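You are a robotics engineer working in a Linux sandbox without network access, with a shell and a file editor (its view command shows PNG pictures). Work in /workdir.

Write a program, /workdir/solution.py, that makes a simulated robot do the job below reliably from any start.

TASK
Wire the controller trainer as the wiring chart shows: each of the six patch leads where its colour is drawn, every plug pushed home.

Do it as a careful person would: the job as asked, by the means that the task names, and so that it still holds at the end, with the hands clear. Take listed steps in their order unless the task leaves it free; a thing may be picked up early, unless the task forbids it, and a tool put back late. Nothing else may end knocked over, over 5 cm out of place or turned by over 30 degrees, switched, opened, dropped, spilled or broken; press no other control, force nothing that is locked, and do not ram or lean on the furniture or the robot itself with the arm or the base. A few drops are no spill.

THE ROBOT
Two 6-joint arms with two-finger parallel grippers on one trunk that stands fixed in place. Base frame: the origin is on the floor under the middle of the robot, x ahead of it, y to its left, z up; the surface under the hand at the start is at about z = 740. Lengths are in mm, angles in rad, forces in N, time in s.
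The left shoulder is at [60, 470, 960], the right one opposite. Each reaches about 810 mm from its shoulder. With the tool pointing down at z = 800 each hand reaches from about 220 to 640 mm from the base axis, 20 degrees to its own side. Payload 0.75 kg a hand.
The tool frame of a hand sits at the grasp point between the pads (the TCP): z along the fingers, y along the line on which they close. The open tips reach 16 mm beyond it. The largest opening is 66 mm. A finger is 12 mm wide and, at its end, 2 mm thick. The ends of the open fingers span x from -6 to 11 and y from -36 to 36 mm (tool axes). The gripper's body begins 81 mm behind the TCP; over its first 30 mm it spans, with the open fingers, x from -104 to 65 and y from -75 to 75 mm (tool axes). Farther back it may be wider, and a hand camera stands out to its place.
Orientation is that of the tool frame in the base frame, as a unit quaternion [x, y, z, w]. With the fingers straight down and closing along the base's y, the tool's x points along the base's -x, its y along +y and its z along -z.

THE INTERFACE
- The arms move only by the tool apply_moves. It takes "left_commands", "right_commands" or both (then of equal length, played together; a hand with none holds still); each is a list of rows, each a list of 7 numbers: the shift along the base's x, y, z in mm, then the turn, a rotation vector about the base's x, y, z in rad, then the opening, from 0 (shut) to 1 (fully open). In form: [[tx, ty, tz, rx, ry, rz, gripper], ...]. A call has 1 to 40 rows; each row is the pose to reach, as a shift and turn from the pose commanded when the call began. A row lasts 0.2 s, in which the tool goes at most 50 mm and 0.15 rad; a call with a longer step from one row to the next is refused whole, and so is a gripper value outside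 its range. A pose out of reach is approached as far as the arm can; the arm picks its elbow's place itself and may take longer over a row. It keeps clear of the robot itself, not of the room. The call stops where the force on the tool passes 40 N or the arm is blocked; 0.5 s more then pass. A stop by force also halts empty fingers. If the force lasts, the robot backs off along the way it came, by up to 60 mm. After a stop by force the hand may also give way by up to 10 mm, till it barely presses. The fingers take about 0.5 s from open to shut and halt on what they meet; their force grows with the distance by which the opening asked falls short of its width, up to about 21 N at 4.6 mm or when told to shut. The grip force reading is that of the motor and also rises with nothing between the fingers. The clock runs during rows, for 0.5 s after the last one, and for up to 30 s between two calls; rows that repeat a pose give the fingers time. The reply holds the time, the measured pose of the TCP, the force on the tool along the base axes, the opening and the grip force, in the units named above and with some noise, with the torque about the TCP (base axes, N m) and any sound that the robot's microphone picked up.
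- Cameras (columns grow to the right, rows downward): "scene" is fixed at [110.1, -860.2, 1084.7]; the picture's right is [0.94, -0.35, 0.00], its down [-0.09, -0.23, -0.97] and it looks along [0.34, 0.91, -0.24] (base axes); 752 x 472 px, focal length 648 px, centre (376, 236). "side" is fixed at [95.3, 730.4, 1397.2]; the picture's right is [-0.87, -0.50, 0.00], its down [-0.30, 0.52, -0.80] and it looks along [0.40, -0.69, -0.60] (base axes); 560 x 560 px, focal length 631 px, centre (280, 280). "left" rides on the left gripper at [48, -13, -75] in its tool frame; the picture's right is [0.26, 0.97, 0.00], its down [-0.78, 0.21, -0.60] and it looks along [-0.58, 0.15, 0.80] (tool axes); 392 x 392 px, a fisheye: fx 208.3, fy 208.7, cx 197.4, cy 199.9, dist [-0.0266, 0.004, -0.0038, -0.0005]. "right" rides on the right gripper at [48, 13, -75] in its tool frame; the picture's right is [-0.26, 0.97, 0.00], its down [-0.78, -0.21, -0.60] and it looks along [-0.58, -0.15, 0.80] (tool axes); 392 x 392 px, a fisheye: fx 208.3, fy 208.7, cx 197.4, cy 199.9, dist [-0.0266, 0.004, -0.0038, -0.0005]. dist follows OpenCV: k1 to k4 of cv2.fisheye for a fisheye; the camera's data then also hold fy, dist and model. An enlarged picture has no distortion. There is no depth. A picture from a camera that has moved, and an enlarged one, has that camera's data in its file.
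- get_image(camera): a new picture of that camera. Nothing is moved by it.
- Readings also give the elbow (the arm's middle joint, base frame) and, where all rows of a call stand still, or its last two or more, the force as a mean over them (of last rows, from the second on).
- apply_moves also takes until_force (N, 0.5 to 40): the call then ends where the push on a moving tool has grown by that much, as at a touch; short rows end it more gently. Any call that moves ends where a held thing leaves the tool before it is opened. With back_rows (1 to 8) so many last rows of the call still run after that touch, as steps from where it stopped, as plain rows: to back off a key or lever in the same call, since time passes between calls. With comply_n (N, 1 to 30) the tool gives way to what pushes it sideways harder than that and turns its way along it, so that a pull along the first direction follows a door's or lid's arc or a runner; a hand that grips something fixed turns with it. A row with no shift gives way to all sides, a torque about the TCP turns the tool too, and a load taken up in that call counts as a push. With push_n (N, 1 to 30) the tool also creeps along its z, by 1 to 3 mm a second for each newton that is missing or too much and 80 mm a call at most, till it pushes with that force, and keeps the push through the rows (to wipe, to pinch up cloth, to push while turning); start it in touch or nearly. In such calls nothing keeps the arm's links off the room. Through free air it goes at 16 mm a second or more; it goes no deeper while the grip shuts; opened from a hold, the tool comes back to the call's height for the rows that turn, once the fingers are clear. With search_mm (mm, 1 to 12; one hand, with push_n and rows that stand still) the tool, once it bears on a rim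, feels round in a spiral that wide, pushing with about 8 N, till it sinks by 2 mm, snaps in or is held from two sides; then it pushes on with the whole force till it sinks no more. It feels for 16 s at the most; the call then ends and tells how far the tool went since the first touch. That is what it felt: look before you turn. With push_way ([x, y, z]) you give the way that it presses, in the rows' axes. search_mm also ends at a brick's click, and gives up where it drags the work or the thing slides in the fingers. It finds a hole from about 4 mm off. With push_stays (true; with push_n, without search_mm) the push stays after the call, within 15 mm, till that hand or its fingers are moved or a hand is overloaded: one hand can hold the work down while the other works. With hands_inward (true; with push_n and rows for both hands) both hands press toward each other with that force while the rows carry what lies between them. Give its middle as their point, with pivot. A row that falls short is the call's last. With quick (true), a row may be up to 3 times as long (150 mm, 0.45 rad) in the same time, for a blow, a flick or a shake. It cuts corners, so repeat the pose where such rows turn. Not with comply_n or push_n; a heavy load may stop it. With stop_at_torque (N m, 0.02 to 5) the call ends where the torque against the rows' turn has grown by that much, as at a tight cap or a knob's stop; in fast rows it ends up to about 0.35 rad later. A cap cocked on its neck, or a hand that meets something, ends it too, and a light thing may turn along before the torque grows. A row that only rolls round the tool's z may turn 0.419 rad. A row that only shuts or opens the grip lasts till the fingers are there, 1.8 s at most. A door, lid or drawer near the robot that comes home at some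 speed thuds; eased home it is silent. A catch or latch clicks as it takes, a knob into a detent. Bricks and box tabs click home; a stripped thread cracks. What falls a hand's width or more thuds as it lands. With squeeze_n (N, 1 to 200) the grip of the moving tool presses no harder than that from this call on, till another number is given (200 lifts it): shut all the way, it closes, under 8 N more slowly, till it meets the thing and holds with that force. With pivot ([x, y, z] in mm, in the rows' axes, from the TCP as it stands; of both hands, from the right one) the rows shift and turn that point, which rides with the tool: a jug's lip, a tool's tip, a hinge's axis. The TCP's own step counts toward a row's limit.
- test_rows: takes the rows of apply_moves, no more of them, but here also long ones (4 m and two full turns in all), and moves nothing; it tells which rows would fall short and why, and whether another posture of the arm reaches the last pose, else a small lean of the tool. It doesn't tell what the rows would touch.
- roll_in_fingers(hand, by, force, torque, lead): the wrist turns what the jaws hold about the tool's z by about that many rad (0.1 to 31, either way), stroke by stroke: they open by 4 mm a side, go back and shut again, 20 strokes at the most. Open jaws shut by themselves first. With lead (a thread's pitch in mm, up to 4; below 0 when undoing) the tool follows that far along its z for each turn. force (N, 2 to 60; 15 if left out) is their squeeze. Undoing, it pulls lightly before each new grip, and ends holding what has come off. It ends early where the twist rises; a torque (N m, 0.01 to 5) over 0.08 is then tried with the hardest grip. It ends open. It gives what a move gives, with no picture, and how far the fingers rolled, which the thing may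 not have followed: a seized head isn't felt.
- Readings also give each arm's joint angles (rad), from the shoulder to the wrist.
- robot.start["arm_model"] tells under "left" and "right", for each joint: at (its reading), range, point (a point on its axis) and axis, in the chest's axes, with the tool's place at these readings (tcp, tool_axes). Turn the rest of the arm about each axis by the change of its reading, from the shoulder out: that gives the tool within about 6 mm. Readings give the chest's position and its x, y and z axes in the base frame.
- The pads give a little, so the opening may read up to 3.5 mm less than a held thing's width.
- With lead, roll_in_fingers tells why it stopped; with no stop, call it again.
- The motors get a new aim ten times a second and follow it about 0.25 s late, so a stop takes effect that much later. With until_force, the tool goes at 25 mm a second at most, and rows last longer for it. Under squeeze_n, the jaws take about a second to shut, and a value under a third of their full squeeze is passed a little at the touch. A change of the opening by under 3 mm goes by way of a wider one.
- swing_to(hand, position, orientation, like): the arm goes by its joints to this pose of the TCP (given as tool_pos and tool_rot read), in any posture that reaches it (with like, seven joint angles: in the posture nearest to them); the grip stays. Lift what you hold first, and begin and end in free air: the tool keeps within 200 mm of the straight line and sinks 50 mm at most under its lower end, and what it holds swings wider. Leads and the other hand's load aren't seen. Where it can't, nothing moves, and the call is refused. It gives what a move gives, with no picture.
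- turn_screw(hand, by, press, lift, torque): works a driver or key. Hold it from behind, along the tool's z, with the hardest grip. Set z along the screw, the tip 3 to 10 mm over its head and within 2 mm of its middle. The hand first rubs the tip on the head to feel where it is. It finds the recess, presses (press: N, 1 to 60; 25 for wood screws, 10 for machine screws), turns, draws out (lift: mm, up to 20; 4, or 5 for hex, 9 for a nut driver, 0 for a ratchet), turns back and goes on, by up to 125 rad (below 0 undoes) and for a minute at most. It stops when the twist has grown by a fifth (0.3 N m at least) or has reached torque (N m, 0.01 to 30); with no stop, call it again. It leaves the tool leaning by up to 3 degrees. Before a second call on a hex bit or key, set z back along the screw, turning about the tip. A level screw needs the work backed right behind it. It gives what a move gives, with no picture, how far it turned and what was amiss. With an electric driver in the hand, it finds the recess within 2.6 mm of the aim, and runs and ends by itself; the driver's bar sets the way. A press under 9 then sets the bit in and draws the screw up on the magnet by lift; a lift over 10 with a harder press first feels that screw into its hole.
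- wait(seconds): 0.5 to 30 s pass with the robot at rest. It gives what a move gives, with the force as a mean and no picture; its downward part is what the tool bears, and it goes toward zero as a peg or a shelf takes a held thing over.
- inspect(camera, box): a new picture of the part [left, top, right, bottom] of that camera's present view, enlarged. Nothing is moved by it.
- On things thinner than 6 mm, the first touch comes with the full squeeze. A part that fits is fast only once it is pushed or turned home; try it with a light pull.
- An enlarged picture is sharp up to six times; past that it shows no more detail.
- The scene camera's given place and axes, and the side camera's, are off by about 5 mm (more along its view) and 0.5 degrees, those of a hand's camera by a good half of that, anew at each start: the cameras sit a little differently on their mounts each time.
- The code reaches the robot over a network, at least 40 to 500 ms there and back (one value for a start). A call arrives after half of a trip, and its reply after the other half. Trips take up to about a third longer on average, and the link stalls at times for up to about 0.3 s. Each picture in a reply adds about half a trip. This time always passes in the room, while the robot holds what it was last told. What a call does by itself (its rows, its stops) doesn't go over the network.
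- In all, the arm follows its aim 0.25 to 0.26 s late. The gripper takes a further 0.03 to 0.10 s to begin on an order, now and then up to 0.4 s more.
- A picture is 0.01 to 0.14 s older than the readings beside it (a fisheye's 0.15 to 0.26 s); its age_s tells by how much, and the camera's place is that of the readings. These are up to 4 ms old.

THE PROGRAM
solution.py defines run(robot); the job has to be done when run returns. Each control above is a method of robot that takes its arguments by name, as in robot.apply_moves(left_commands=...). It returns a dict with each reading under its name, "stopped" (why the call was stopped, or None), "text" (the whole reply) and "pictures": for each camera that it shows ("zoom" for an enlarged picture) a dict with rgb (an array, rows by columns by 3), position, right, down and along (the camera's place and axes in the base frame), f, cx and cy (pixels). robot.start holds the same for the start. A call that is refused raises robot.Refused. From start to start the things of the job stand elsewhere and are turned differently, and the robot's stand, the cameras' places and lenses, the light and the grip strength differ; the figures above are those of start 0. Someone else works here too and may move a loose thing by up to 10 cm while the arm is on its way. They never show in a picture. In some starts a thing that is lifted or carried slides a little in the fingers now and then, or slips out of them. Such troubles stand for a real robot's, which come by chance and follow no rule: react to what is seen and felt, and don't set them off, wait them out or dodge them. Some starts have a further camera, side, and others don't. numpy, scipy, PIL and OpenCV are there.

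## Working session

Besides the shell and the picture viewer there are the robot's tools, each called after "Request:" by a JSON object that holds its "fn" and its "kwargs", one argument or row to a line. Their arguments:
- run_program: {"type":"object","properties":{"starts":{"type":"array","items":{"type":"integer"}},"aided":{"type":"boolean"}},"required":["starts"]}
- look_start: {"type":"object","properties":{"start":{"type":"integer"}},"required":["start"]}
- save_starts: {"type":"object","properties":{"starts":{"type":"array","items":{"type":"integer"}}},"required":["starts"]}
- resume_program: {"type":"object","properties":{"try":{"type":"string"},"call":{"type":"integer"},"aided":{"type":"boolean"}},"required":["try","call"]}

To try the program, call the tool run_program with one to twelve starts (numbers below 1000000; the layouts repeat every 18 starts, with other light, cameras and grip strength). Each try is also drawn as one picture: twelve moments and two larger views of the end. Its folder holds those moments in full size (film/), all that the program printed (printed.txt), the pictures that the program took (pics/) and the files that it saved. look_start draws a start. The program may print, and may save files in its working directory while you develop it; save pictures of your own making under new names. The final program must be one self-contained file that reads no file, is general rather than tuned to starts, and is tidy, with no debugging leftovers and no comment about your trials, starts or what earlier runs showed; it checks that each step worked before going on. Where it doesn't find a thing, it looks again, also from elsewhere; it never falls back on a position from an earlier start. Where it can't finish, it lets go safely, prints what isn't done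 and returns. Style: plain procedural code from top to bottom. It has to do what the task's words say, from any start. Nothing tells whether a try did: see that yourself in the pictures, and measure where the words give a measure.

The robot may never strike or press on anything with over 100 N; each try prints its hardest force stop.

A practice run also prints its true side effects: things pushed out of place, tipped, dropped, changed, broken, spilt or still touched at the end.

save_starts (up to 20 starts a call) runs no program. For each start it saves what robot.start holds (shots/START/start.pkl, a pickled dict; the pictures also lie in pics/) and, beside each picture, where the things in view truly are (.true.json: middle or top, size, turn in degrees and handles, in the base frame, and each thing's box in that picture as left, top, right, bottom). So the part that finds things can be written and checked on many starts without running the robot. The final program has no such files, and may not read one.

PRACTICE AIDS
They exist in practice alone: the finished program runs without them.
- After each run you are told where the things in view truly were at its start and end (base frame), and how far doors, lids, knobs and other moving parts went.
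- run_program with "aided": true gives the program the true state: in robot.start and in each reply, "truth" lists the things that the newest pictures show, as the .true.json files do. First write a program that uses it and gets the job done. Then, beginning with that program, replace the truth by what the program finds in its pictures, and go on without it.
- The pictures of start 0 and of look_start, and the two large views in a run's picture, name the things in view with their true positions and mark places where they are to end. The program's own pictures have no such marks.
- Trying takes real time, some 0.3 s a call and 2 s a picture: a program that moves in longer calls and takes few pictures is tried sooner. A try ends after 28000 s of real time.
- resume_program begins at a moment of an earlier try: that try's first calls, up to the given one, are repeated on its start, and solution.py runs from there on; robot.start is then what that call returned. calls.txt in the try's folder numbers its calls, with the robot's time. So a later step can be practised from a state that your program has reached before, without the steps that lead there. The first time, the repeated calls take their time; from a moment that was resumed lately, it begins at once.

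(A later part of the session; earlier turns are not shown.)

```bash
cd /workdir/dev; ls; wc -l p*.py; cat p1.py
```

```text
__pycache__
aims.py
bak16
bak19
bak23
brief.py
cal.pkl
cal.py
cal2.py
calls.py
cases.py
dbg.py
e21.py
e22.py
e23.py
e24.py
e25.py
ed.py
fake.py
fr.py
h1.py
h2.py
h3.py
h4.py
h5.py
h6.py
k1.py
k2.py
k3.py
log.py
m1.py
m10.py
m2.py
m3.py
m4.py
m5.py
m6.py
m7.py
m8.py
m9.py
mont.py
p1.py
p2.py
p3.py
p4.py
p5.py
p5_old.py
p6.py
p6_old.py
pushes.py
pushes2.py
rec.py
resume.txt
seg.py
t1.py
t10.py
t11.py
t12.py
t13.py
t14.py
t15.py
t16.py
t17.py
t2.py
t3.py
t4.py
t5.py
t6.py
t7.py
t8.py
t9.py
tr.py
tr2.py
undefined.py
v1.py
v10.py
v11.py
v12.py
v13.py
v2.py
v3.py
v4.py
v5.py
v6.py
v7.py
v8.py
v9.py
wrapper.py
   419 p1.py
   209 p2.py
   171 p3.py
    56 p4.py
   409 p5.py
   226 p5_old.py
   532 p6.py
   182 p6_old.py
    28 pushes.py
    12 pushes2.py
  2244 total
"""Wires the controller trainer with six patch leads, as its wiring chart shows."""
import functools
import itertools
from typing import NamedTuple

import cv2
import numpy as np
from scipy.optimize import least_squares, linear_sum_assignment
from scipy.spatial import KDTree
from scipy.spatial.transform import Rotation

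UP = np.array([0.0, 0.0, 1.0])
FLAT = np.array([1.0, 1.0, 0.0])
SIDE = {"left": 1, "right": -1}
OTHER = {"left": "right", "right": "left"}
OPENING = 66.0

JOINT_LOW = np.array([-1.9, -1.7, 0.45, -2.95, 0.2, -2.95])
JOINT_HIGH = np.array([1.9, 1.17, 3.0, 2.95, 2.13, 2.95])
FRICTION = np.array([0.002, 0.015, 0.005, 0.002, 0.002, 0.002])  # lag of each joint behind its aim
STIFFNESS = np.array([250, 215, 480, 63, 250, 10])  # N m for each rad that a joint is held off its aim
UPPER_ARM, ELBOW_BEND, FOREARM, HAND_LENGTH = 305.85, 0.196, 300.0, 199.7
FINGER = ((-3, 9, 2.5, 16), (-9, 14, 7, -2), (-14, 18, 12, -18), (-19, 23, 17, -35), (-28, 31, 21, -58),
          (-22, 22, 21, -75))  # sections: least x, greatest x, thickness, z
TIPS = 20  # so many of the hand's points lie on the ends of the fingers

TABLE_Z, TRAINER_HEIGHT = 740.0, 50.0
TRAINER_MIDDLE, TRAINER_HALF = np.array([6.5, 0, -25]), np.array([94.5, 134, 25])
RING = 9.0
# Sockets in the panel's frame: the far row from left to right, then the near row.
SOCKETS = np.array([[x, (2.5 - column) * 42, 0] for x in (46.0, -46.0) for column in range(6)])
CHART_SCALE, CHART_LEAN = 1.03, np.radians(60)
CHART_MIDDLE, CHART_HALF = np.array([-14, 0, -10]), np.array([158, 218, 14])  # the sheet, from its drawing

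PLUG = np.array([(0, 0.7), (2, 1.6), (13.99, 1.6), (14, 5.2), (15, 6.05), (44, 6.05), (47, 3.8), (57, 2.6)])  # radius by length
PIN = 14  # how deep a plug's tip is in the panel when it is home
WOOD = (0.14, -0.24, 2.4)  # tints of the table
# The leads against the wood: red less green, blue less green, least and greatest lightness.
COLOURS = {"red": (0.75, 0.13, -0.6, 0.3), "blue": (-0.52, 0.72, -0.6, 0.3), "yellow": (0.05, -0.82, -0.5, 0.4),
           "black": (-0.11, 0.15, -2, -0.3), "white": (-0.12, 0.15, 0.08, 2), "green": (-0.78, -0.23, -0.6, 0.3)}
PAD, GRIP_AT = np.array([0.4, 0, 11]), 35  # where the pads grip: in the tool frame, and from the plug's tip
READY_ANGLE = np.radians(51)  # between the fingers and the pin
READY_ANGLES = READY_ANGLE + np.radians([-15, -10, -5, 0, 5, 11])
GRASP_GAP, RELEASE_GAP = 26.0, 23.0
SWEEP = 18  # how far beside its socket a plug is set down, to shove a cable out of its way
SLACK = 235  # how far from its seated plug a lead's other end can lie undisturbed
TRAIL = 290  # how far a loose plug trails behind the carried end of its lead
LANE = -145  # where a lead is drawn past the trainer's front, in the panel's frame
DETOURS = ((0, 0), (0, -60), (50, 0), (0, 60), (0, -120), (50, 60), (110, 0), (-40, 0), (110, -80), (110, 80), (-80, 0),
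           (-80, 60), (180, 0))  # of a path: upward, and away from the robot
STEP = 1.5  # mm for each pixel of a top view
TIME_LIMIT = 2300

state = {}
#DEBUG
def log(*a, **k):
    if state.get('logger'): state['logger'](*a, **k)
#END


# ---------------------------------------------------------------- geometry

def length(v):
    return np.sqrt(np.square(v).sum(-1))


def unit(v):
    return np.asarray(v, float) / (length(v)[..., None] + 1e-12)


def turn(vector):
    return cv2.Rodrigues(np.array(vector, float))[0]


def turn_of(matrix):
    return Rotation.from_matrix(matrix).as_rotvec()


def turn_onto(a, b):
    """The least turn that takes direction a to direction b."""
    normal = np.cross(a, b)
    return turn(unit(normal) * np.arctan2(length(normal), a @ b))


def about_z(a):
    c, s = np.cos(a), np.sin(a)
    return np.array([[c, -s, 0], [s, c, 0], [0, 0, 1]])


def about_y(a):
    c, s = np.cos(a), np.sin(a)
    return np.array([[c, 0, s], [0, 1, 0], [-s, 0, c]])


def wrap(a):
    return (a + np.pi) % (2 * np.pi) - np.pi


def heading(v):
    return np.arctan2(v[1], v[0])


def box_distance(points, half):
    outside = np.abs(points) - half
    return length(np.maximum(outside, 0)) + np.minimum(outside.max(-1), 0)


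# ---------------------------------------------------------------- the arms

def shoulder(hand):
    return np.array([60.0, 470.0 * SIDE[hand], 960.0])


def arm_links(hand, q):
    """Elbow, wrist and tool axes at these joint angles."""
    s = -SIDE[hand]
    waist = about_z(s * q[0])
    elbow = shoulder(hand) + UPPER_ARM * (waist @ about_y(q[1] + ELBOW_BEND))[:, 2]
    forearm = waist @ about_y(q[1] + q[2])
    axes = forearm @ about_z(s * q[3]) @ about_y(q[4]) @ about_z(s * q[5])
    return elbow, elbow + FOREARM * forearm[:, 2], axes


def forward(hand, q):
    _, wrist, axes = arm_links(hand, q)
    return wrist + HAND_LENGTH * axes[:, 2], axes


def arm_angles(hand, point, lever):
    """The angles of waist, shoulder and elbow that bring the end of a lever on the forearm to a point, or near it."""
    d, link = point - shoulder(hand), np.hypot(lever[0], lever[2])
    out = np.sqrt(max(d[0] ** 2 + d[1] ** 2 - lever[1] ** 2, 1))
    span = np.clip(np.hypot(out, d[2]), abs(UPPER_ARM - link) + 50, UPPER_ARM + link - 0.1)
    lift = np.arccos((UPPER_ARM ** 2 + span ** 2 - link ** 2) / (2 * UPPER_ARM * span))
    bend = np.arccos((UPPER_ARM ** 2 + link ** 2 - span ** 2) / (2 * UPPER_ARM * link))
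    return np.array([SIDE[hand] * (np.arctan2(lever[1], out) - heading(d)), np.arctan2(out, d[2]) - lift - ELBOW_BEND,
                     np.pi - bend + ELBOW_BEND - np.arctan2(lever[0], lever[2])])


def inverse(hand, place, axes, like=None):
    """Joint angles for a tool pose, or as near as the arm reaches: with the wrist bent forward, or nearest to like."""
    s = -SIDE[hand]
    q = arm_angles(hand, place - HAND_LENGTH * axes[:, 2], FOREARM * UP)
    m = (about_z(s * q[0]) @ about_y(q[1] + q[2])).T @ axes
    wrist = np.array([s * np.arctan2(m[1, 2], m[0, 2]), np.arccos(np.clip(m[2, 2], -1, 1)),
                      s * np.arctan2(m[2, 1], -m[2, 0])])
    if like is not None:
        options = [like[3:] + wrap(w - like[3:]) for w in (wrist, wrist * [1, -1, 1] + [np.pi, 0, np.pi])]
        wrist = min(options, key=lambda w: np.abs(w - like[3:]).sum())
    return np.r_[q, wrist]


def with_wrist(hand, place, wrist):
    """Joint angles that bring the tool to a place, or near it, with the wrist's three joints as given."""
    lever = FOREARM * UP + HAND_LENGTH * (about_z(-SIDE[hand] * wrist[0]) @ about_y(wrist[1]))[:, 2]
    return np.r_[np.clip(arm_angles(hand, place, lever), JOINT_LOW[:3], JOINT_HIGH[:3]), wrist]


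def joint_room(q):
    """How far these joint angles stay inside the range in which the arm works well."""
    bent_back = q[4] * np.sin(min(np.pi - abs(q[3]), np.pi / 2))  # distance from where the forearm's roll ends
    return min(np.minimum(q - JOINT_LOW, JOINT_HIGH - q).min(), bent_back - 0.13)


def read_pose(hand):
    reading = state["reading"]
    return np.array(reading[hand + "_tool_pos"]), Rotation.from_quat(reading[hand + "_tool_rot"]).as_matrix()


def read_joints(hand):
    return inverse(hand, *read_pose(hand), np.delete(state["reading"][hand + "_joint angles"], 2))


def joints(hand):
    """The joint angles as they truly are, by the calibration."""
    return read_joints(hand) + state["offsets"][hand][:6]


def pose(hand):
    return forward(hand, joints(hand))


def width(hand):
    return state["reading"][hand + "_gripper_width"]


# ---------------------------------------------------------------- keeping clear

@functools.cache
def hand_points(hand, gap):
    """Points on the outside of the hand, in its tool frame, from the fingertips back."""
    sections = np.vstack([np.linspace(a, b, 4, endpoint=False) for a, b in zip(FINGER, FINGER[1:])])
    fingers = [(x, side * (gap / 2 + thick), z) for x0, x1, thick, z in sections for x in (x0, x1) for side in (1, -1)]
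    rail = [(x, y, z) for x, z in ((-23, -77), (0, -77), (20, -77), (-23, -110), (20, -110)) for y in range(-75, 76, 15)]
    bracket = [(x, y, z) for x, z in ((-103, -93), (-118, -123), (-85, -102), (-66, -112), (-40, -105)) for y in (-21, 0, 21)]
    lens = [(x, y - 13 * SIDE[hand], z) for x, z in ((63, -83), (56, -70), (40, -75), (54, -95)) for y in (-13, 0, 13)]
    wrist = itertools.product((-35, 35), (-35, 35), (-140, -200))
    return np.array([*fingers, *rail, *bracket, *lens, *wrist], float)


def free_space(points):
    """Distance of points from the trainer, its seated plugs, the chart and the robot's own stand."""
    middle, axes = state["panel"]
    local = (points - middle) @ axes
    plugs = box_distance(local - SOCKETS[list(state["seated"]), None], [0, 0, 48]) - 6
    shoulders = [length((points - shoulder(hand)) * FLAT) - 100 + np.clip(points[:, 2] - 1000, 0, 50) for hand in SIDE]
    middle, axes, half = state["chart"]
    return np.min([box_distance(local - TRAINER_MIDDLE, TRAINER_HALF), *plugs, box_distance((points - middle) @ axes, half),
                   box_distance(points - [-25, 0, 735], [200, 900, 100]), *shoulders], axis=0)


def table_z():
    return state["panel"][0][2] - TRAINER_HEIGHT


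def arm_points(hand, q, gap):
    """Points on the hand and along the forearm at these joint angles."""
    elbow, wrist, axes = arm_links(hand, q)
    return wrist + (hand_points(hand, gap) + HAND_LENGTH * UP) @ axes.T, np.linspace(wrist, elbow, 8)[:4]


def clearance(hand, q, gap, skip=0):
    """How far the arm stays from everything known. The hand's first points are skipped, twice as many for the table."""
    points, forearm = arm_points(hand, q, gap)
    return min(free_space(points[skip:]).min(), points[2 * skip:, 2].min() - table_z(), free_space(forearm).min() - 40)


def among_arches(hand, q, gap):
    """How deep the hand reaches into the room where the cables of seated plugs may arch."""
    middle, axes = state["panel"]
    local = (arm_points(hand, q, gap)[0] - middle) @ axes
    return max([0] + [55 - box_distance(local - SOCKETS[socket], [0, 0, 75]).min() for socket in state["seated"]])


def climb(hand, q, level):
    """Joint angles that lead straight up to a level. The tool keeps its lean as far as the wrist allows."""
    (place, axes), path = forward(hand, q), [q]
    for z in np.linspace(place[2], level, int((level - place[2]) / 20) + 2)[1:] if level > place[2] else []:
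        wrist = inverse(hand, place * FLAT + z * UP, axes, path[-1])[3:]
        free = joint_room(np.r_[0, 0, 1, wrist]) > min(0, joint_room(q)) - 0.03
        path.append(with_wrist(hand, place * FLAT + z * UP, wrist if free else path[-1][3:]))
        axes = axes if free else forward(hand, path[-1])[1]
    return path


def plan_path(hand, goal, height, via):
    """Joint angles that lead up to a clear height, across by way of some points, and down to the goal."""
    start, gap = joints(hand), state["gap"][hand]
    needed = min(25, clearance(hand, start, gap) - 2, clearance(hand, goal, gap) - 2)
    brush = max(among_arches(hand, start, gap), among_arches(hand, goal, gap)) + 5
    level = max(height, min(forward(hand, q)[0][2] for q in (start, goal)))
    best = np.inf, None
    for rise, bow in DETOURS:
        up, down = (climb(hand, q, level + rise) for q in (start, goal))
        first, last = forward(hand, up[-1])[0], forward(hand, down[-1])[0]
        points = np.array([first, *(np.add(via, [bow / 3, 0, rise]) if len(via) else [(first + last) / 2 + [bow, 0, 0]]), last])
        done = np.cumsum(np.r_[0, length(np.diff(points, axis=0)) + 1])[:, None]
        stations = np.c_[points, up[-1][3:] + (down[-1] - up[-1])[3:] * done / done[-1]]
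        route = [point for a, b in zip(stations, stations[1:])
                 for point in np.linspace(a, b, int(max(length((b - a)[:3]) / 30, length((b - a)[3:]) / 0.16)) + 2)[1:]]
        path = up[1:] + [with_wrist(hand, point[:3], point[3:]) for point in route[:-1]] + down[::-1]
        fault = max(5 * max(0, needed - clearance(hand, q, gap)) + max(0, among_arches(hand, q, gap) - brush) for q in path)
        best = min(best, (fault + abs(rise) / 20, path), key=lambda option: option[0])
        if not fault:
            break
    if best[0] > 10: state['note'].append(f'joint path {best[0]:.0f}' + str([(forward(hand, q)[0].round().astype(int).tolist(), round(clearance(hand, q, gap)), round(clearance(hand, q, gap, 0) - free_space(arm_points(hand, q, gap)[1]).min() + 40), round(among_arches(hand, q, gap))) for q in [max(best[1], key=lambda q: 5 * max(0, needed - clearance(hand, q, gap)) + max(0, among_arches(hand, q, gap) - brush))]]).replace(' ', ''))#DBG
    return np.array(best[1])


# ---------------------------------------------------------------- moving

def send(hand, aims, base=None, **options):
    """Plays tool poses, counted from the last aim or else from the pose that is read; tells whether all of them ran."""
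    base = base or read_pose(hand)
    for first in range(0, len(aims), 40):
        part = aims[first:first + 40]
        rows = [np.r_[place - base[0], turn_of(axes @ base[1].T), state["gap"][hand] / OPENING].tolist()
                for place, axes in part]
        state["reading"] = state["robot"].apply_moves(**{hand + "_commands": rows}, **options)
        state["heard"] += state["reading"].get("heard", "")
        if state["reading"]["stopped"]:
            state["stirred"] |= not options
            return False
        base = part[-1]
    return True


def follow(hand, path, **options):
    """Runs through joint angles. Each joint is led by its friction, and let off at the end."""
    path = np.vstack([joints(hand), path]) - state["offsets"][hand][:6]
    led = path[1:] + FRICTION * np.clip(np.diff(path, axis=0) / 0.0005, -1, 1)
    corners = [path[0], *led, led[-1], led[-1], led[-1], path[-1]]
    aims = []
    for a, b in zip(corners, corners[1:]):
        for steps in itertools.count(1):
            poses = [forward(hand, q) for q in np.linspace(a, b, steps + 1)]
            if all(length(p[0] - n[0]) < 45 and length(turn_of(p[1] @ n[1].T)) < 0.145 for p, n in zip(poses, poses[1:])):
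                break
        aims += poses[1:]
    state["heard"] = ""
    send(hand, aims, **options)
    if "pop" in state["heard"]:
        state["loosened"] |= set(state["seated"])


def glide(hand, place, axes=None, step=15.0, **options):
    """Moves the tool along a straight line; tells by how much it falls short."""
    p0, a0 = pose(hand)
    swing = np.zeros(3) if axes is None else turn_of(axes @ a0.T)
    path = [joints(hand)]
    for t in np.linspace(0, 1, int(length(place - p0) / step) + 2)[1:]:
        path.append(inverse(hand, p0 + t * (place - p0), turn(t * swing) @ a0, path[-1]))
    follow(hand, path[1:], **options)
    return length(pose(hand)[0] - place)


def press(hand, forces):
    """Pushes straight down with the pads, or pulls up, with one force after the other till a plug snaps in or comes out.

    The joints are soft, so each is aimed beyond its place by as much as its share of the load asks.
    """
    start, last = read_joints(hand), read_pose(hand)
    place, axes = last
    torques = np.array([(place + axes @ PAD - p - a @ PAD)[2] for p, a in (forward(hand, start + step) for step in np.eye(6) / 1000)])
    state["heard"] = ""
    for force in (*forces, 0):
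        if not force or "snap" not in state["heard"] and read_pose(hand)[0][2] < place[2] + PIN:
            q = inverse(hand, place * FLAT + read_pose(hand)[0] * UP, axes, start)
            aim = q + force * torques / STIFFNESS + FRICTION * np.clip(5 * force * torques, -1, 1)
            steps = np.linspace(inverse(hand, *last, start), aim, 3)[[1, 2, 2]]
            last = forward(hand, aim) if send(hand, [forward(hand, step) for step in steps], last) else read_pose(hand)
            state['note'].append((force, (read_pose(hand)[0] - place).round(1).tolist()))#DBG


def travel(hand, goal, height, via=()):
    """Takes the arm through free air to these joint angles; tells whether it got there."""
    for attempt in range(3):
        follow(hand, plan_path(hand, goal, height, () if attempt else via))
        (place, axes), (wanted, wanted_axes) = pose(hand), forward(hand, goal)
        if length(place - wanted) < 30 and length(turn_of(axes @ wanted_axes.T)) < 0.15:
            return True
    return False


def set_gap(hand, gap):
    state["gap"][hand] = gap
    send(hand, [read_pose(hand)] * 2)


def park(hand):
    """Takes a hand out of the way, high up before its own shoulder."""
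    goal = inverse(hand, shoulder(hand) + [270, -20 * SIDE[hand], 60], about_y(np.pi))
    if length(pose(hand)[0] - forward(hand, goal)[0]) > 40:
        travel(hand, goal, table_z() + 220)


# ---------------------------------------------------------------- pictures

def mount(hand, shift):
    """Place and axes (as columns: right, down, along) of a hand's camera in its tool frame."""
    swing = about_z(np.radians(-15 * SIDE[hand]))
    return swing @ [50.0, 0, -75] + shift, swing @ about_y(-0.6435) @ about_z(np.pi / 2)


def camera_pose(hand, read, offsets):
    place, axes = forward(hand, read + offsets[:6])
    eye, camera = mount(hand, offsets[6:])
    return place + axes @ eye, axes @ camera


def look(hand, points):
    """An enlarged picture from the hand's camera that just takes in these points."""
    place, axes = camera_pose(hand, read_joints(hand), state["offsets"][hand])
    centre, focus, size = state["lens"][hand]
    d = unit((points - place) @ axes)
    pixels = centre + focus * np.minimum(np.arccos(d[:, 2:]), 0.75) * unit(d[:, :2])
    half = np.clip(np.ptp(pixels, axis=0).max() / 2, size / 12, size / 3.6)
    middle = np.clip((pixels.min(0) + pixels.max(0)) / 2, half + size / 9, size - half - size / 9)
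    picture = state["robot"].inspect(camera=hand, box=[int(v) for v in np.r_[middle - half, middle + half]])
    picture = picture["pictures"]["zoom"]
    return dict(hand=hand, read=read_joints(hand), gap=width(hand), place=place, axes=axes, rgb=picture["rgb"],
                f=picture["f"], centre=np.array([picture["cx"], picture["cy"]]))


def around(point, radius):
    """Points on a level circle."""
    angles = np.arange(8) * np.pi / 4
    return point + radius * np.c_[np.cos(angles), np.sin(angles), 0 * angles]


def view_poses(hand, target, distance, slants=(0, 0.25, 0.5, 0.75)):
    """Joint angles from which the hand's camera looks down on a point, the handiest first."""
    eye, camera = mount(hand, 0)
    sight = camera @ unit([0, -0.22, 1])
    away = unit((target - shoulder(hand)) * FLAT)
    now, options = joints(hand), []
    for slant, spin in itertools.product(slants, np.arange(16) * np.pi / 8):
        line = np.sin(slant) * away - np.cos(slant) * UP
        axes = turn(line * spin) @ turn_onto(sight, line)
        q = inverse(hand, target - distance * line - axes @ eye, axes)
        if joint_room(q) > 0.1 and clearance(hand, q, OPENING) > 60:
            options.append((8 * slant + np.abs(q - now) @ [1, 1, 1, 0.5, 0.5, 0.5], q))
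    return [q for _, q in sorted(options, key=lambda option: option[0])]


def project(view, points):
    p = (points - view["place"]) @ view["axes"]
    return view["centre"] + view["f"] * p[..., :2] / np.maximum(p[..., 2:], 1e-3)


def rays(view, pixels):
    flat = (pixels - view["centre"]) / view["f"]
    return unit(np.concatenate([flat, np.ones_like(flat[..., :1])], -1) @ view["axes"].T)


def sample(image, pixels):
    """Image values at a two-dimensional array of pixel places."""
    p = np.clip(pixels - 0.5, -5, 5000).astype(np.float32)
    return cv2.remap(image, p[..., 0], p[..., 1], cv2.INTER_LINEAR)
```

```bash
cd /workdir/dev; cat p5.py
```

```text
from p4 import *
#CUT


# ---------------------------------------------------------------- finding loose plugs

def body(plug):
    """The middle of a plug, which is given by its tip and the direction of its pin."""
    return plug[0] - 30 * plug[1]


def tail(plug):
    return plug[0] - 57 * plug[1]


def over_trainer(points, margin):
    middle, axes = state["panel"]
    return (np.abs((points - middle) @ axes - TRAINER_MIDDLE) < TRAINER_HALF + margin)[..., :2].all(-1)


def rest_level(points):
    """The height of a plug's axis when it lies at a place, on the table or on the trainer."""
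    return table_z() + 6.05 + TRAINER_HEIGHT * over_trainer(points, -3)


def likely_plugs(view, colour, middle, radius):
    """Candidates for loose plugs of a colour about a point, on the table and on the trainer."""
    found = []
    for level in {rest_level(point) for point in [*around(middle, radius), *around(middle, radius / 2), middle]}:
        found += [(score, (tip, pin)) for score, tip, pin in spot_plugs(view, colour, middle * FLAT + level * UP, radius)
                  if score > 0.4 and rest_level(tip - 30 * pin) == level]
    return sorted(found, key=lambda candidate: -candidate[0])


def at_rest(plug, eye):
    """Slides a plug along the line of sight till it bears on what is under it, unless it clearly hangs in the air."""
    tip, pin = plug
    points, sight = tip - PLUG[:, :1] * pin, body(plug) - eye
    gap = (points[:, 2] - PLUG[:, 1] * length(pin * FLAT) - rest_level(points) + 6.05).min()
    return (tip - sight * gap / sight[2] if gap < 0.04 * length(sight) else tip), pin


def confirm_plug(hand, colour, plug, known=False):
    """Takes a close picture of a loose plug and fits its outline; gives its exact pose, or None if it is not one."""
    view = look(hand, around(body(plug), 45))
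    eye = view["place"]
    firm = 0.002 * length(body(plug) - eye), 0.1
    options = [fit_plug(view, *plug, firm=firm) if known else (0, *plug)]
    spotted = [other for _, other in likely_plugs(view, colour, body(plug), 60)
               if length(np.cross(body(other) - body(plug), unit(body(plug) - eye))) < 22]
    guesses = (1, 0, 0), (1, 0.25, 0), (1, 0.5, 0), (1, 0, 9), (1, 0, -9), (1, 0.8, 0), (1, 1.1, 0), (-1, 0, 0), (-1, 0.7, 0)
    for other, (way, lean, slide) in itertools.product(spotted[:2], guesses):
        if max(option[0] for option in options) < 0.9:
            pin = turn(unit(np.cross(way * other[1], body(other) - eye)) * lean) @ (way * other[1])
            share, tip, pin = fit_plug(view, *at_rest((body(other) + (30 + slide) * pin, pin), eye), firm=firm)
            options.append((share - 0.1 * abs(pin[2]), tip, pin))
    share, *plug = max(options, key=lambda option: option[0])
    rested = at_rest(plug, eye)
    if share > 0.65:
        note_cables(view, body(rested), 40)
    log('confirm', colour, round(share, 2), body(rested), np.degrees(heading(plug[1])).round(), 'pitch', np.degrees(-np.arcsin(plug[1][2])).round(), 'slid', (rested[0]-plug[0])[2].round(1), view=view, plug=plug)
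    return rested if share > 0.65 else None


def view_spot(spot, radius):
    """Looks down on a place with the nearer hand that can; gives the picture, or None."""
    for hand in sorted(SIDE, key=lambda hand: length(spot - shoulder(hand)) + 0.3 * length(spot - pose(hand)[0])):
        options = view_poses(hand, spot, 300)
        if options:
            make_room(hand, spot)
            if travel(hand, options[0], table_z() + 180):
                view = look(hand, around(spot, radius))
                note_cables(view, spot, radius)
                return view
    return None


def make_room(hand, spot):
    """Parks the other hand unless it is well away from this one's work."""
    other = pose(OTHER[hand])[0]
    if SIDE[hand] * (min(spot, pose(hand)[0], key=lambda point: SIDE[hand] * point[1])[1] - other[1]) < 450:
        park(OTHER[hand])


def search_spots():
    """Places that together cover the table round the trainer."""
    middle = state["panel"][0] * FLAT + UP * (table_z() + 6)
    return [middle + [x, y, 0] for x, y in ((-60, 230), (70, 260), (70, 410), (-70, 410), (-150, 0), (-60, -230),
                                            (70, -260), (70, -410), (-70, -410), (60, 0), (-170, 180), (-170, -180))]


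def find_plugs(colour, count):
    """So many loose plugs of a colour: sought where they were last seen, then everywhere."""
    found = []
    hints = [body(plug) for plug in state["loose"].get(colour, [])]
    spots = ([np.mean(hints, axis=0)] if len(hints) > 1 and length(hints[0] - hints[1]) < 130 else []) + hints
    spots += sorted(search_spots(), key=lambda spot: min([length(spot - hint) for hint in hints], default=0))
    for spot in spots:
        if any(length(spot - body(plug)) < 15 for plug in found):
            continue
        view = view_spot(spot, 170)
        for _, plug in likely_plugs(view, colour, spot, 190)[:4] if view else []:
            if all(length(body(plug) - body(other)) > 11 for other in found):
                plug = confirm_plug(view["hand"], colour, plug)
                if plug and all(length(body(plug) - body(other)) > 9 for other in found):
                    found.append(plug)
            if len(found) == count:
                state["loose"][colour] = found
                return found
    state["loose"][colour] = found
    return found


def survey():
    """Looks the table over and notes where each lead's plugs seem to lie."""
    seen = {colour: [] for colour in COLOURS}
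    for spot in search_spots()[:9]:
        view = view_spot(spot, 190)
        for colour in COLOURS if view else []:
            seen[colour] += likely_plugs(view, colour, spot, 180)
    for colour, candidates in seen.items():
        plugs = []
        for _, plug in sorted(candidates, key=lambda candidate: -candidate[0]):
            if all(length(body(plug) - body(other)) > 18 for other in plugs):
                plugs.append(plug)
        state["loose"][colour] = plugs[:2]


def check_trainer(offset):
    """Looks at the trainer again, in case it has shifted, and strikes off plugs whose sockets show empty."""
    for reach, swing in ((30, 0.12), (130, 0.44), (130, 0.88)):
        view = view_spot(state["panel"][0] + offset, 130 + reach)
        offset = -offset
        if not view:
            continue
        middle, axes, shares, alike = locate_panel(view, *state["panel"], reach + 10, swing)
        log('tracked', middle - state['panel'][0], np.degrees(turn_of(axes @ state['panel'][1].T)), shares.sum().round(1), round(alike, 2), view=view, panel=(middle, axes))
        if alike > 0.38 and shares.sum() > (2 if length(middle - state["panel"][0]) < 15 else 3) and axes[2, 2] > 0.995:
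            sight = middle - view["place"]
            state["panel"] = middle + sight * (state["panel"][0] - middle)[2] / sight[2], about_z(heading(axes[:, 0]))
            state["stirred"] = False
            image, mask = flatten(view, middle + 8 * UP, axes, (90, 130), 1)
            for socket, share in socket_shares(tints(image), mask, state["seated"]).items():
                if shares[socket] > 0.88 and share < 0.2:
                    log('doubt', socket, share)
                    del state["seated"][socket]
            return True
    return False


def socket_shares(image, mask, colours):
    """How much the middles of some sockets show the colours given for them, in a flattened picture of the panel."""
    image = image - np.median(image[mask > 0], axis=0) + [*COLOURS["white"][:2], 0]
    return {socket: share_of(colour, image[int(x) + 88:int(x) + 93, int(y) + 128:int(y) + 133] + [0, 0, 0.3 * (colour == "white")]).mean()
            for socket, colour in colours.items() for x, y, _ in [SOCKETS[socket]]}


# ---------------------------------------------------------------- planning grasps

class Grasp(NamedTuple):
    angle: float  # from the fingers to the pin
    flip: float  # the turn about the fingers
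    roll: float = 0  # about the plug
    skew: float = 0  # by which the closing fingers swing the plug
    shift: float = 0  # by which they push it sideways


def grasp_gap(grasp):
    """Rolled fingers open less, so that the lower one does not keep the other from the plug."""
    return GRASP_GAP - 20 * abs(grasp.roll)


def swung(plug, skew, shift=0):
    """A lying plug after it has swung about the place where it is gripped, and slid sideways."""
    pin = about_z(skew) @ plug[1]
    return plug[0] + GRIP_AT * (pin - plug[1]) + shift * about_z(heading(pin))[:, 1], pin


def grasp_pose(plug, grasp):
    """The tool pose that holds a loose plug; the fingertips go down to what it lies on, unless it stands well up."""
    tip, pin = swung(plug, grasp.skew, grasp.shift)
    axes = (about_z(heading(pin)) @ about_y(-np.arcsin(pin[2])) @ turn([grasp.roll, 0, 0])
            @ about_y(np.pi / 2 + grasp.angle) @ about_z(grasp.flip))
    place = tip - GRIP_AT * pin - axes @ PAD
    return place * FLAT + UP * max(floor_height(plug, axes, grasp_gap(grasp)), place[2] - 5), axes


def floor_height(plug, axes, gap):
    """The tool's height when the open fingertips touch what a plug lies on."""
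    return rest_level(plug[0] - GRIP_AT * plug[1]) - 6.05 - (hand_points("left", gap)[:4] @ axes[2]).min()


def way_out(hand, place, axes, gap):
    """The direction in which the open hand comes to a grasp and leaves it, or None: along the fingers if there is room."""
    points, q = place + hand_points(hand, gap)[TIPS:] @ axes.T, inverse(hand, place, axes)
    needed = min(free_space(points).min(), 12) - 1
    for way in (-axes[:, 2], unit(UP - axes[:, 2]), UP):
        if (way[2] > 0.5 and all(joint_room(inverse(hand, place + back * way, axes, q)) > 0.02 for back in (30, 65))
                and free_space(np.vstack([points + back * way for back in (12, 25, 45, 65)])).min() > needed):
            return way
    return None


def pinches(plug, place, axes):
    """How many of the fingers would sweep a cable in, as they close on a plug that lies on the table."""
    frame = about_z(heading(plug[1]))
    along, across = ((state["cables"][:, :2] - (plug[0] - GRIP_AT * plug[1])[:2]) @ frame[:2, :2]).T
    own = state["cables"][:, 2] == list(COLOURS).index(state["colour"])
    beside = across[(np.abs(along) < 10) & (np.abs(across) < 16) & (np.abs(across) > np.where(own, 12, 6))]
    tips = hand_points("left", 12)[:4] @ axes.T
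    return sum((side * beside > 0).sum() > 4 and place[2] + tips[side * tips @ frame[:, 1] > 0, 2].min(initial=99) < table_z() + 5
               for side in (1, -1))


def grasp_cost(hand, plug, grasp, margin=1.0):
    """How awkward a grasp is; infinite where the arm can't do it."""
    (place, axes), gap = grasp_pose(plug, grasp), grasp_gap(grasp)
    q = inverse(hand, place, axes)
    if joint_room(q) < 0.06 * margin:
        return np.inf
    free = clearance(hand, q, gap, TIPS)
    if free > 0 and not over_trainer(plug[0] - GRIP_AT * plug[1], -3):
        free = min(free, free_space(place + hand_points(hand, gap)[:TIPS] @ axes.T).min() + 3)
    if free < 5 * margin or way_out(hand, place, axes, gap) is None:
        return np.inf
    end_on = abs(unit(place + axes @ mount(hand, 0)[0] - body(plug)) @ plug[1]) > 0.75
    return (bending(grasp) + 4 * max(0, 0.25 - joint_room(q)) + max(0, 20 - free) / 10 + end_on
            + among_arches(hand, q, gap) / 15 + 4 * pinches(plug, place, axes))


def bending(grasp):
    """The cost of a grasp's being other than square."""
    return 3 * abs(grasp.roll) + 12 * grasp.roll ** 2 + 3 * abs(grasp.skew) + abs(grasp.shift) / 4


def best_grasp(hand, plug, angle, flip, margin=1.0):
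    """The best grasp at this angle and turn of the fingers, with its cost. One that has failed here costs more."""
    best = np.inf, None
    near_wall = over_trainer(body(plug), 30)
    grasps = [Grasp(angle, flip, *rest) for rest in itertools.product(
        (0, -0.15, 0.15, -0.3, 0.3), (0, -0.17, 0.17, -0.33, 0.33), (0, -3.5, 3.5, -7, 7) if near_wall else (0,))]
    if joint_room(inverse(hand, *grasp_pose(plug, grasps[0]))) > -0.5:
        for grasp in sorted(grasps, key=bending):
            if bending(grasp) < best[0]:
                best = min(best, (grasp_cost(hand, plug, grasp, margin), grasp), key=lambda option: option[0])
    failures = sum(other == hand and failed.flip == flip and abs(failed.angle - angle) < 0.4 and length(spot - body(plug)) < 20
                   for other, failed, spot in state["failed"])
    return best[0] + 2.5 * failures, best[1]


def socket_place(socket):
    middle, axes = state["panel"]
    return middle + axes @ SOCKETS[socket]


def upright_pose(held, point, bearing):
    """The tool pose that puts a held plug's tip at a point, pin down, with the fingers pointing along a bearing."""
    axes = turn_onto(held[1], -UP)
    axes = about_z(bearing - heading(axes[:, 2])) @ axes
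    return point - axes @ held[0], axes


def best_bearing(hand, socket, held, margin=1.0, shunned=()):
    """The best direction from which a hand plugs into a socket, with its cost."""
    point, options = socket_place(socket), [(np.inf, 0)]
    taken = np.reshape([socket_place(other) for other in state["seated"]], (-1, 3))
    for bearing in np.arange(-2.4, 2.41, 0.08):
        low, high = (inverse(hand, *upright_pose(held, point + height * UP, bearing)) for height in (-PIN, 70))
        room = min(joint_room(low), joint_room(high))
        if room > 0.05 * margin:
            eye = camera_pose(hand, low, np.r_[np.zeros(6), state["offsets"][hand][6:]])[0]
            free = clearance(hand, low, RELEASE_GAP, TIPS)
            hidden = free_space(np.linspace(eye, point + 20 * UP, 12)[1:-2]).min() < 6
            if free > 4 * margin:
                cables = np.maximum(0, 1 - length((taken - eye) * FLAT) / 120).sum()
                cost = 4 * max(0, 0.35 - room) + max(0, 18 - free) / 5 + hidden + 0.2 * abs(low[3]) + 1.5 * cables
                options.append((cost + sum(max(0, 1 - 3 * abs(bearing - other)) for other in shunned), bearing))
    return min(options)


def ready_hold(angle):
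    """A plug's pose in the tool frame when it is gripped square, at an angle to the fingers."""
    pin = about_y(angle)[:, 2]
    return PAD + GRIP_AT * pin, pin


def socket_costs(socket):
    """For each hand and each angle of the grasp, how awkward it is to plug into a socket."""
    return {(hand, angle): best_bearing(hand, socket, ready_hold(angle))[0] + 4 * abs(angle - READY_ANGLE)
            for hand in SIDE for angle in READY_ANGLES}


def plan_direct(plug, costs):
    """The cost, the hand and the grasp to take a plug straight to the socket whose costs are given."""
    best = np.inf, None, None
    for (hand, angle), socket_cost in sorted(costs.items(), key=lambda item: item[1]):
        if socket_cost < best[0]:
            cost, grasp = best_grasp(hand, plug, angle, np.pi)
            best = min(best, (cost + socket_cost, hand, grasp), key=lambda option: option[0])
    return best


def plan_picks(plug):
    """All ways to pick a plug up: their costs, hands and grasps."""
    for margin in (1, 0.2):
        picks = [(*best_grasp(hand, plug, angle, flip, margin), hand) for hand in SIDE for flip in (0, np.pi)
                 for angle in np.radians([50, 65, 90, 115, 130])]
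        if min(pick[0] for pick in picks) < 8:
            break
    return [(cost, hand, grasp) for cost, grasp, hand in picks if grasp]


def picks_of(plug):
    """The ways to pick a plug up, planned once in each step."""
    key = tuple(plug[0])
    if key not in state["picks"]:
        state["picks"][key] = plan_picks(plug)
    return state["picks"][key]


def staging_places():
    """Plug poses on the table before and beside the trainer."""
    middle, axes = state["panel"]
    spots = [(x, y) for x in (-130, -150, -170) for y in range(-240, 241, 40)]
    spots += [(x, side * y) for x in (-90, -50, -10, 30, 70) for y in (185, 210, 235, 260) for side in (1, -1)]
    return [(middle + axes @ [x, y, 6.05 - TRAINER_HEIGHT] + 30 * pin, pin)
            for x, y in spots for pin in (about_z(angle)[:, 0] for angle in np.arange(-5, 6) * 0.35)]


def drag_cost(place, partner):
    """How badly a plug that is laid at a place drags its loose partner, draws the cable over the trainer or crowds it."""
    apart = length((tail(place) - tail(partner)) * FLAT)
    return (max(0, apart - 260) / 30 + 3 * over_trainer(np.linspace(tail(place), tail(partner), 12), 5).any()
            + max(0, 90 - length(body(place) - body(partner))) / 15)


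def places_to_plug_from(costs, anchor, partner):
    """Staging places with the cost of plugging in from them. The tail is to stay near the lead's first socket, the anchor."""
    takers = {hand: min((cost, angle) for (other, angle), cost in costs.items() if other == hand and angle > READY_ANGLE - 0.1)
              for hand in SIDE}
    places = []
    for place in staging_places():
        outward = (tail(place) - anchor) * FLAT
        strain = length(outward) - SLACK
        if strain < 25 and not (partner and on_panel(anchor)[1] * on_panel(body(place))[1] < 0):
            sprung = swung(place, 0.25 * np.cross(place[1], unit(outward))[2])
            ready = min([9] + [cost + grasp_cost(hand, sprung, Grasp(angle, np.pi))
                               for hand, (cost, angle) in takers.items() if cost < np.inf])
            places.append((ready + (drag_cost(place, partner) if partner else 0) + max(0, strain + 25) / 15
                           + (1 - place[1] @ unit(outward)) / 3, place))
    return places


def places_to_hand_over(taker):
    """Staging places that both hands may reach, with the cost of one hand's taking a plug from them to its own side."""
    grasps = [Grasp(angle, flip) for angle in np.radians([50, 70, 90, 115]) for flip in (0, np.pi)]
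    return [(min([20] + [grasp_cost(taker, place, grasp) for grasp in grasps]) + 1 - SIDE[taker] * place[1][1], place)
            for place in staging_places() if abs(body(place)[1]) < 230 and SIDE[taker] * place[1][1] > -0.1]


def twist(hand, first, last):
    """How far the hand turns about the vertical on its way from one tool pose to another."""
    path = np.linspace(inverse(hand, *first), inverse(hand, *last), 7)
    return abs(wrap(np.diff([heading(forward(hand, q)[1][:, 1]) for q in path])).sum())


def plan_move(plug, picks, places):
    """The hand, the grasp and the place to lay a plug down, clear of the trainer, the other leads and the table's edge."""
    cables = KDTree(state["cables"][state["cables"][:, 2] != list(COLOURS).index(state["colour"]), :2])
    options = []
    for cost, place in places:
        room = free_space(np.array([place[0], place[0] - 75 * place[1]])).min()
        inland = min(place[0][0], tail(place)[0]) - state["edge"]
        if room > 15 and inland > 0:
            crowd = max(0, 36 - cables.query([place[0][:2], body(place)[:2], tail(place)[:2]], 5)[0][:, -1].min()) / 9
            tried = sum(max(0, 2 - length(place[0] - other[0]) / 30) for other in state["tried"])
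            options.append((cost + crowd + tried + max(0, 45 - inland) / 25 + max(0, 45 - room) / 20
                            + abs(wrap(heading(place[1]) - heading(plug[1]))) / 2, place))
    best = np.inf, None, None, None
    for cost, place in sorted(options, key=lambda option: option[0]):
        for pick_cost, hand, grasp in picks:
            if cost + pick_cost < best[0]:
                total = cost + pick_cost + grasp_cost(hand, place, Grasp(*grasp[:2]))
                if total < best[0]:
                    total += 4 * max(0, twist(hand, grasp_pose(plug, grasp), grasp_pose(place, Grasp(*grasp[:2]))) - 2)
                best = min(best, (total, hand, grasp, place), key=lambda option: option[0])
    return best[1:]


def on_panel(point):
    """A point in the panel's frame."""
    middle, axes = state["panel"]
    return (point - middle) @ axes


def lane_route(start, side, end):
    """Points by which a lead is drawn round the trainer's front toward one side, from a start to so far out."""
    middle, axes = state["panel"]
    corners = [y for y in (-190, 0, 190) if side * on_panel(start)[1] + 40 < y < end - 40]
    return [middle + axes @ [LANE, side * y, 105 - TRAINER_HEIGHT] for y in corners]


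def dragged(partner, route):
    """Where a loose plug is likely to end up when the other end of its lead takes a route."""
    for point in route:
        pull = (point - tail(partner)) * FLAT
        if length(pull) > TRAIL:
            partner = point * FLAT - (TRAIL + 57) * unit(pull) + UP * (table_z() + 6.05), -unit(pull)
    return partner
```

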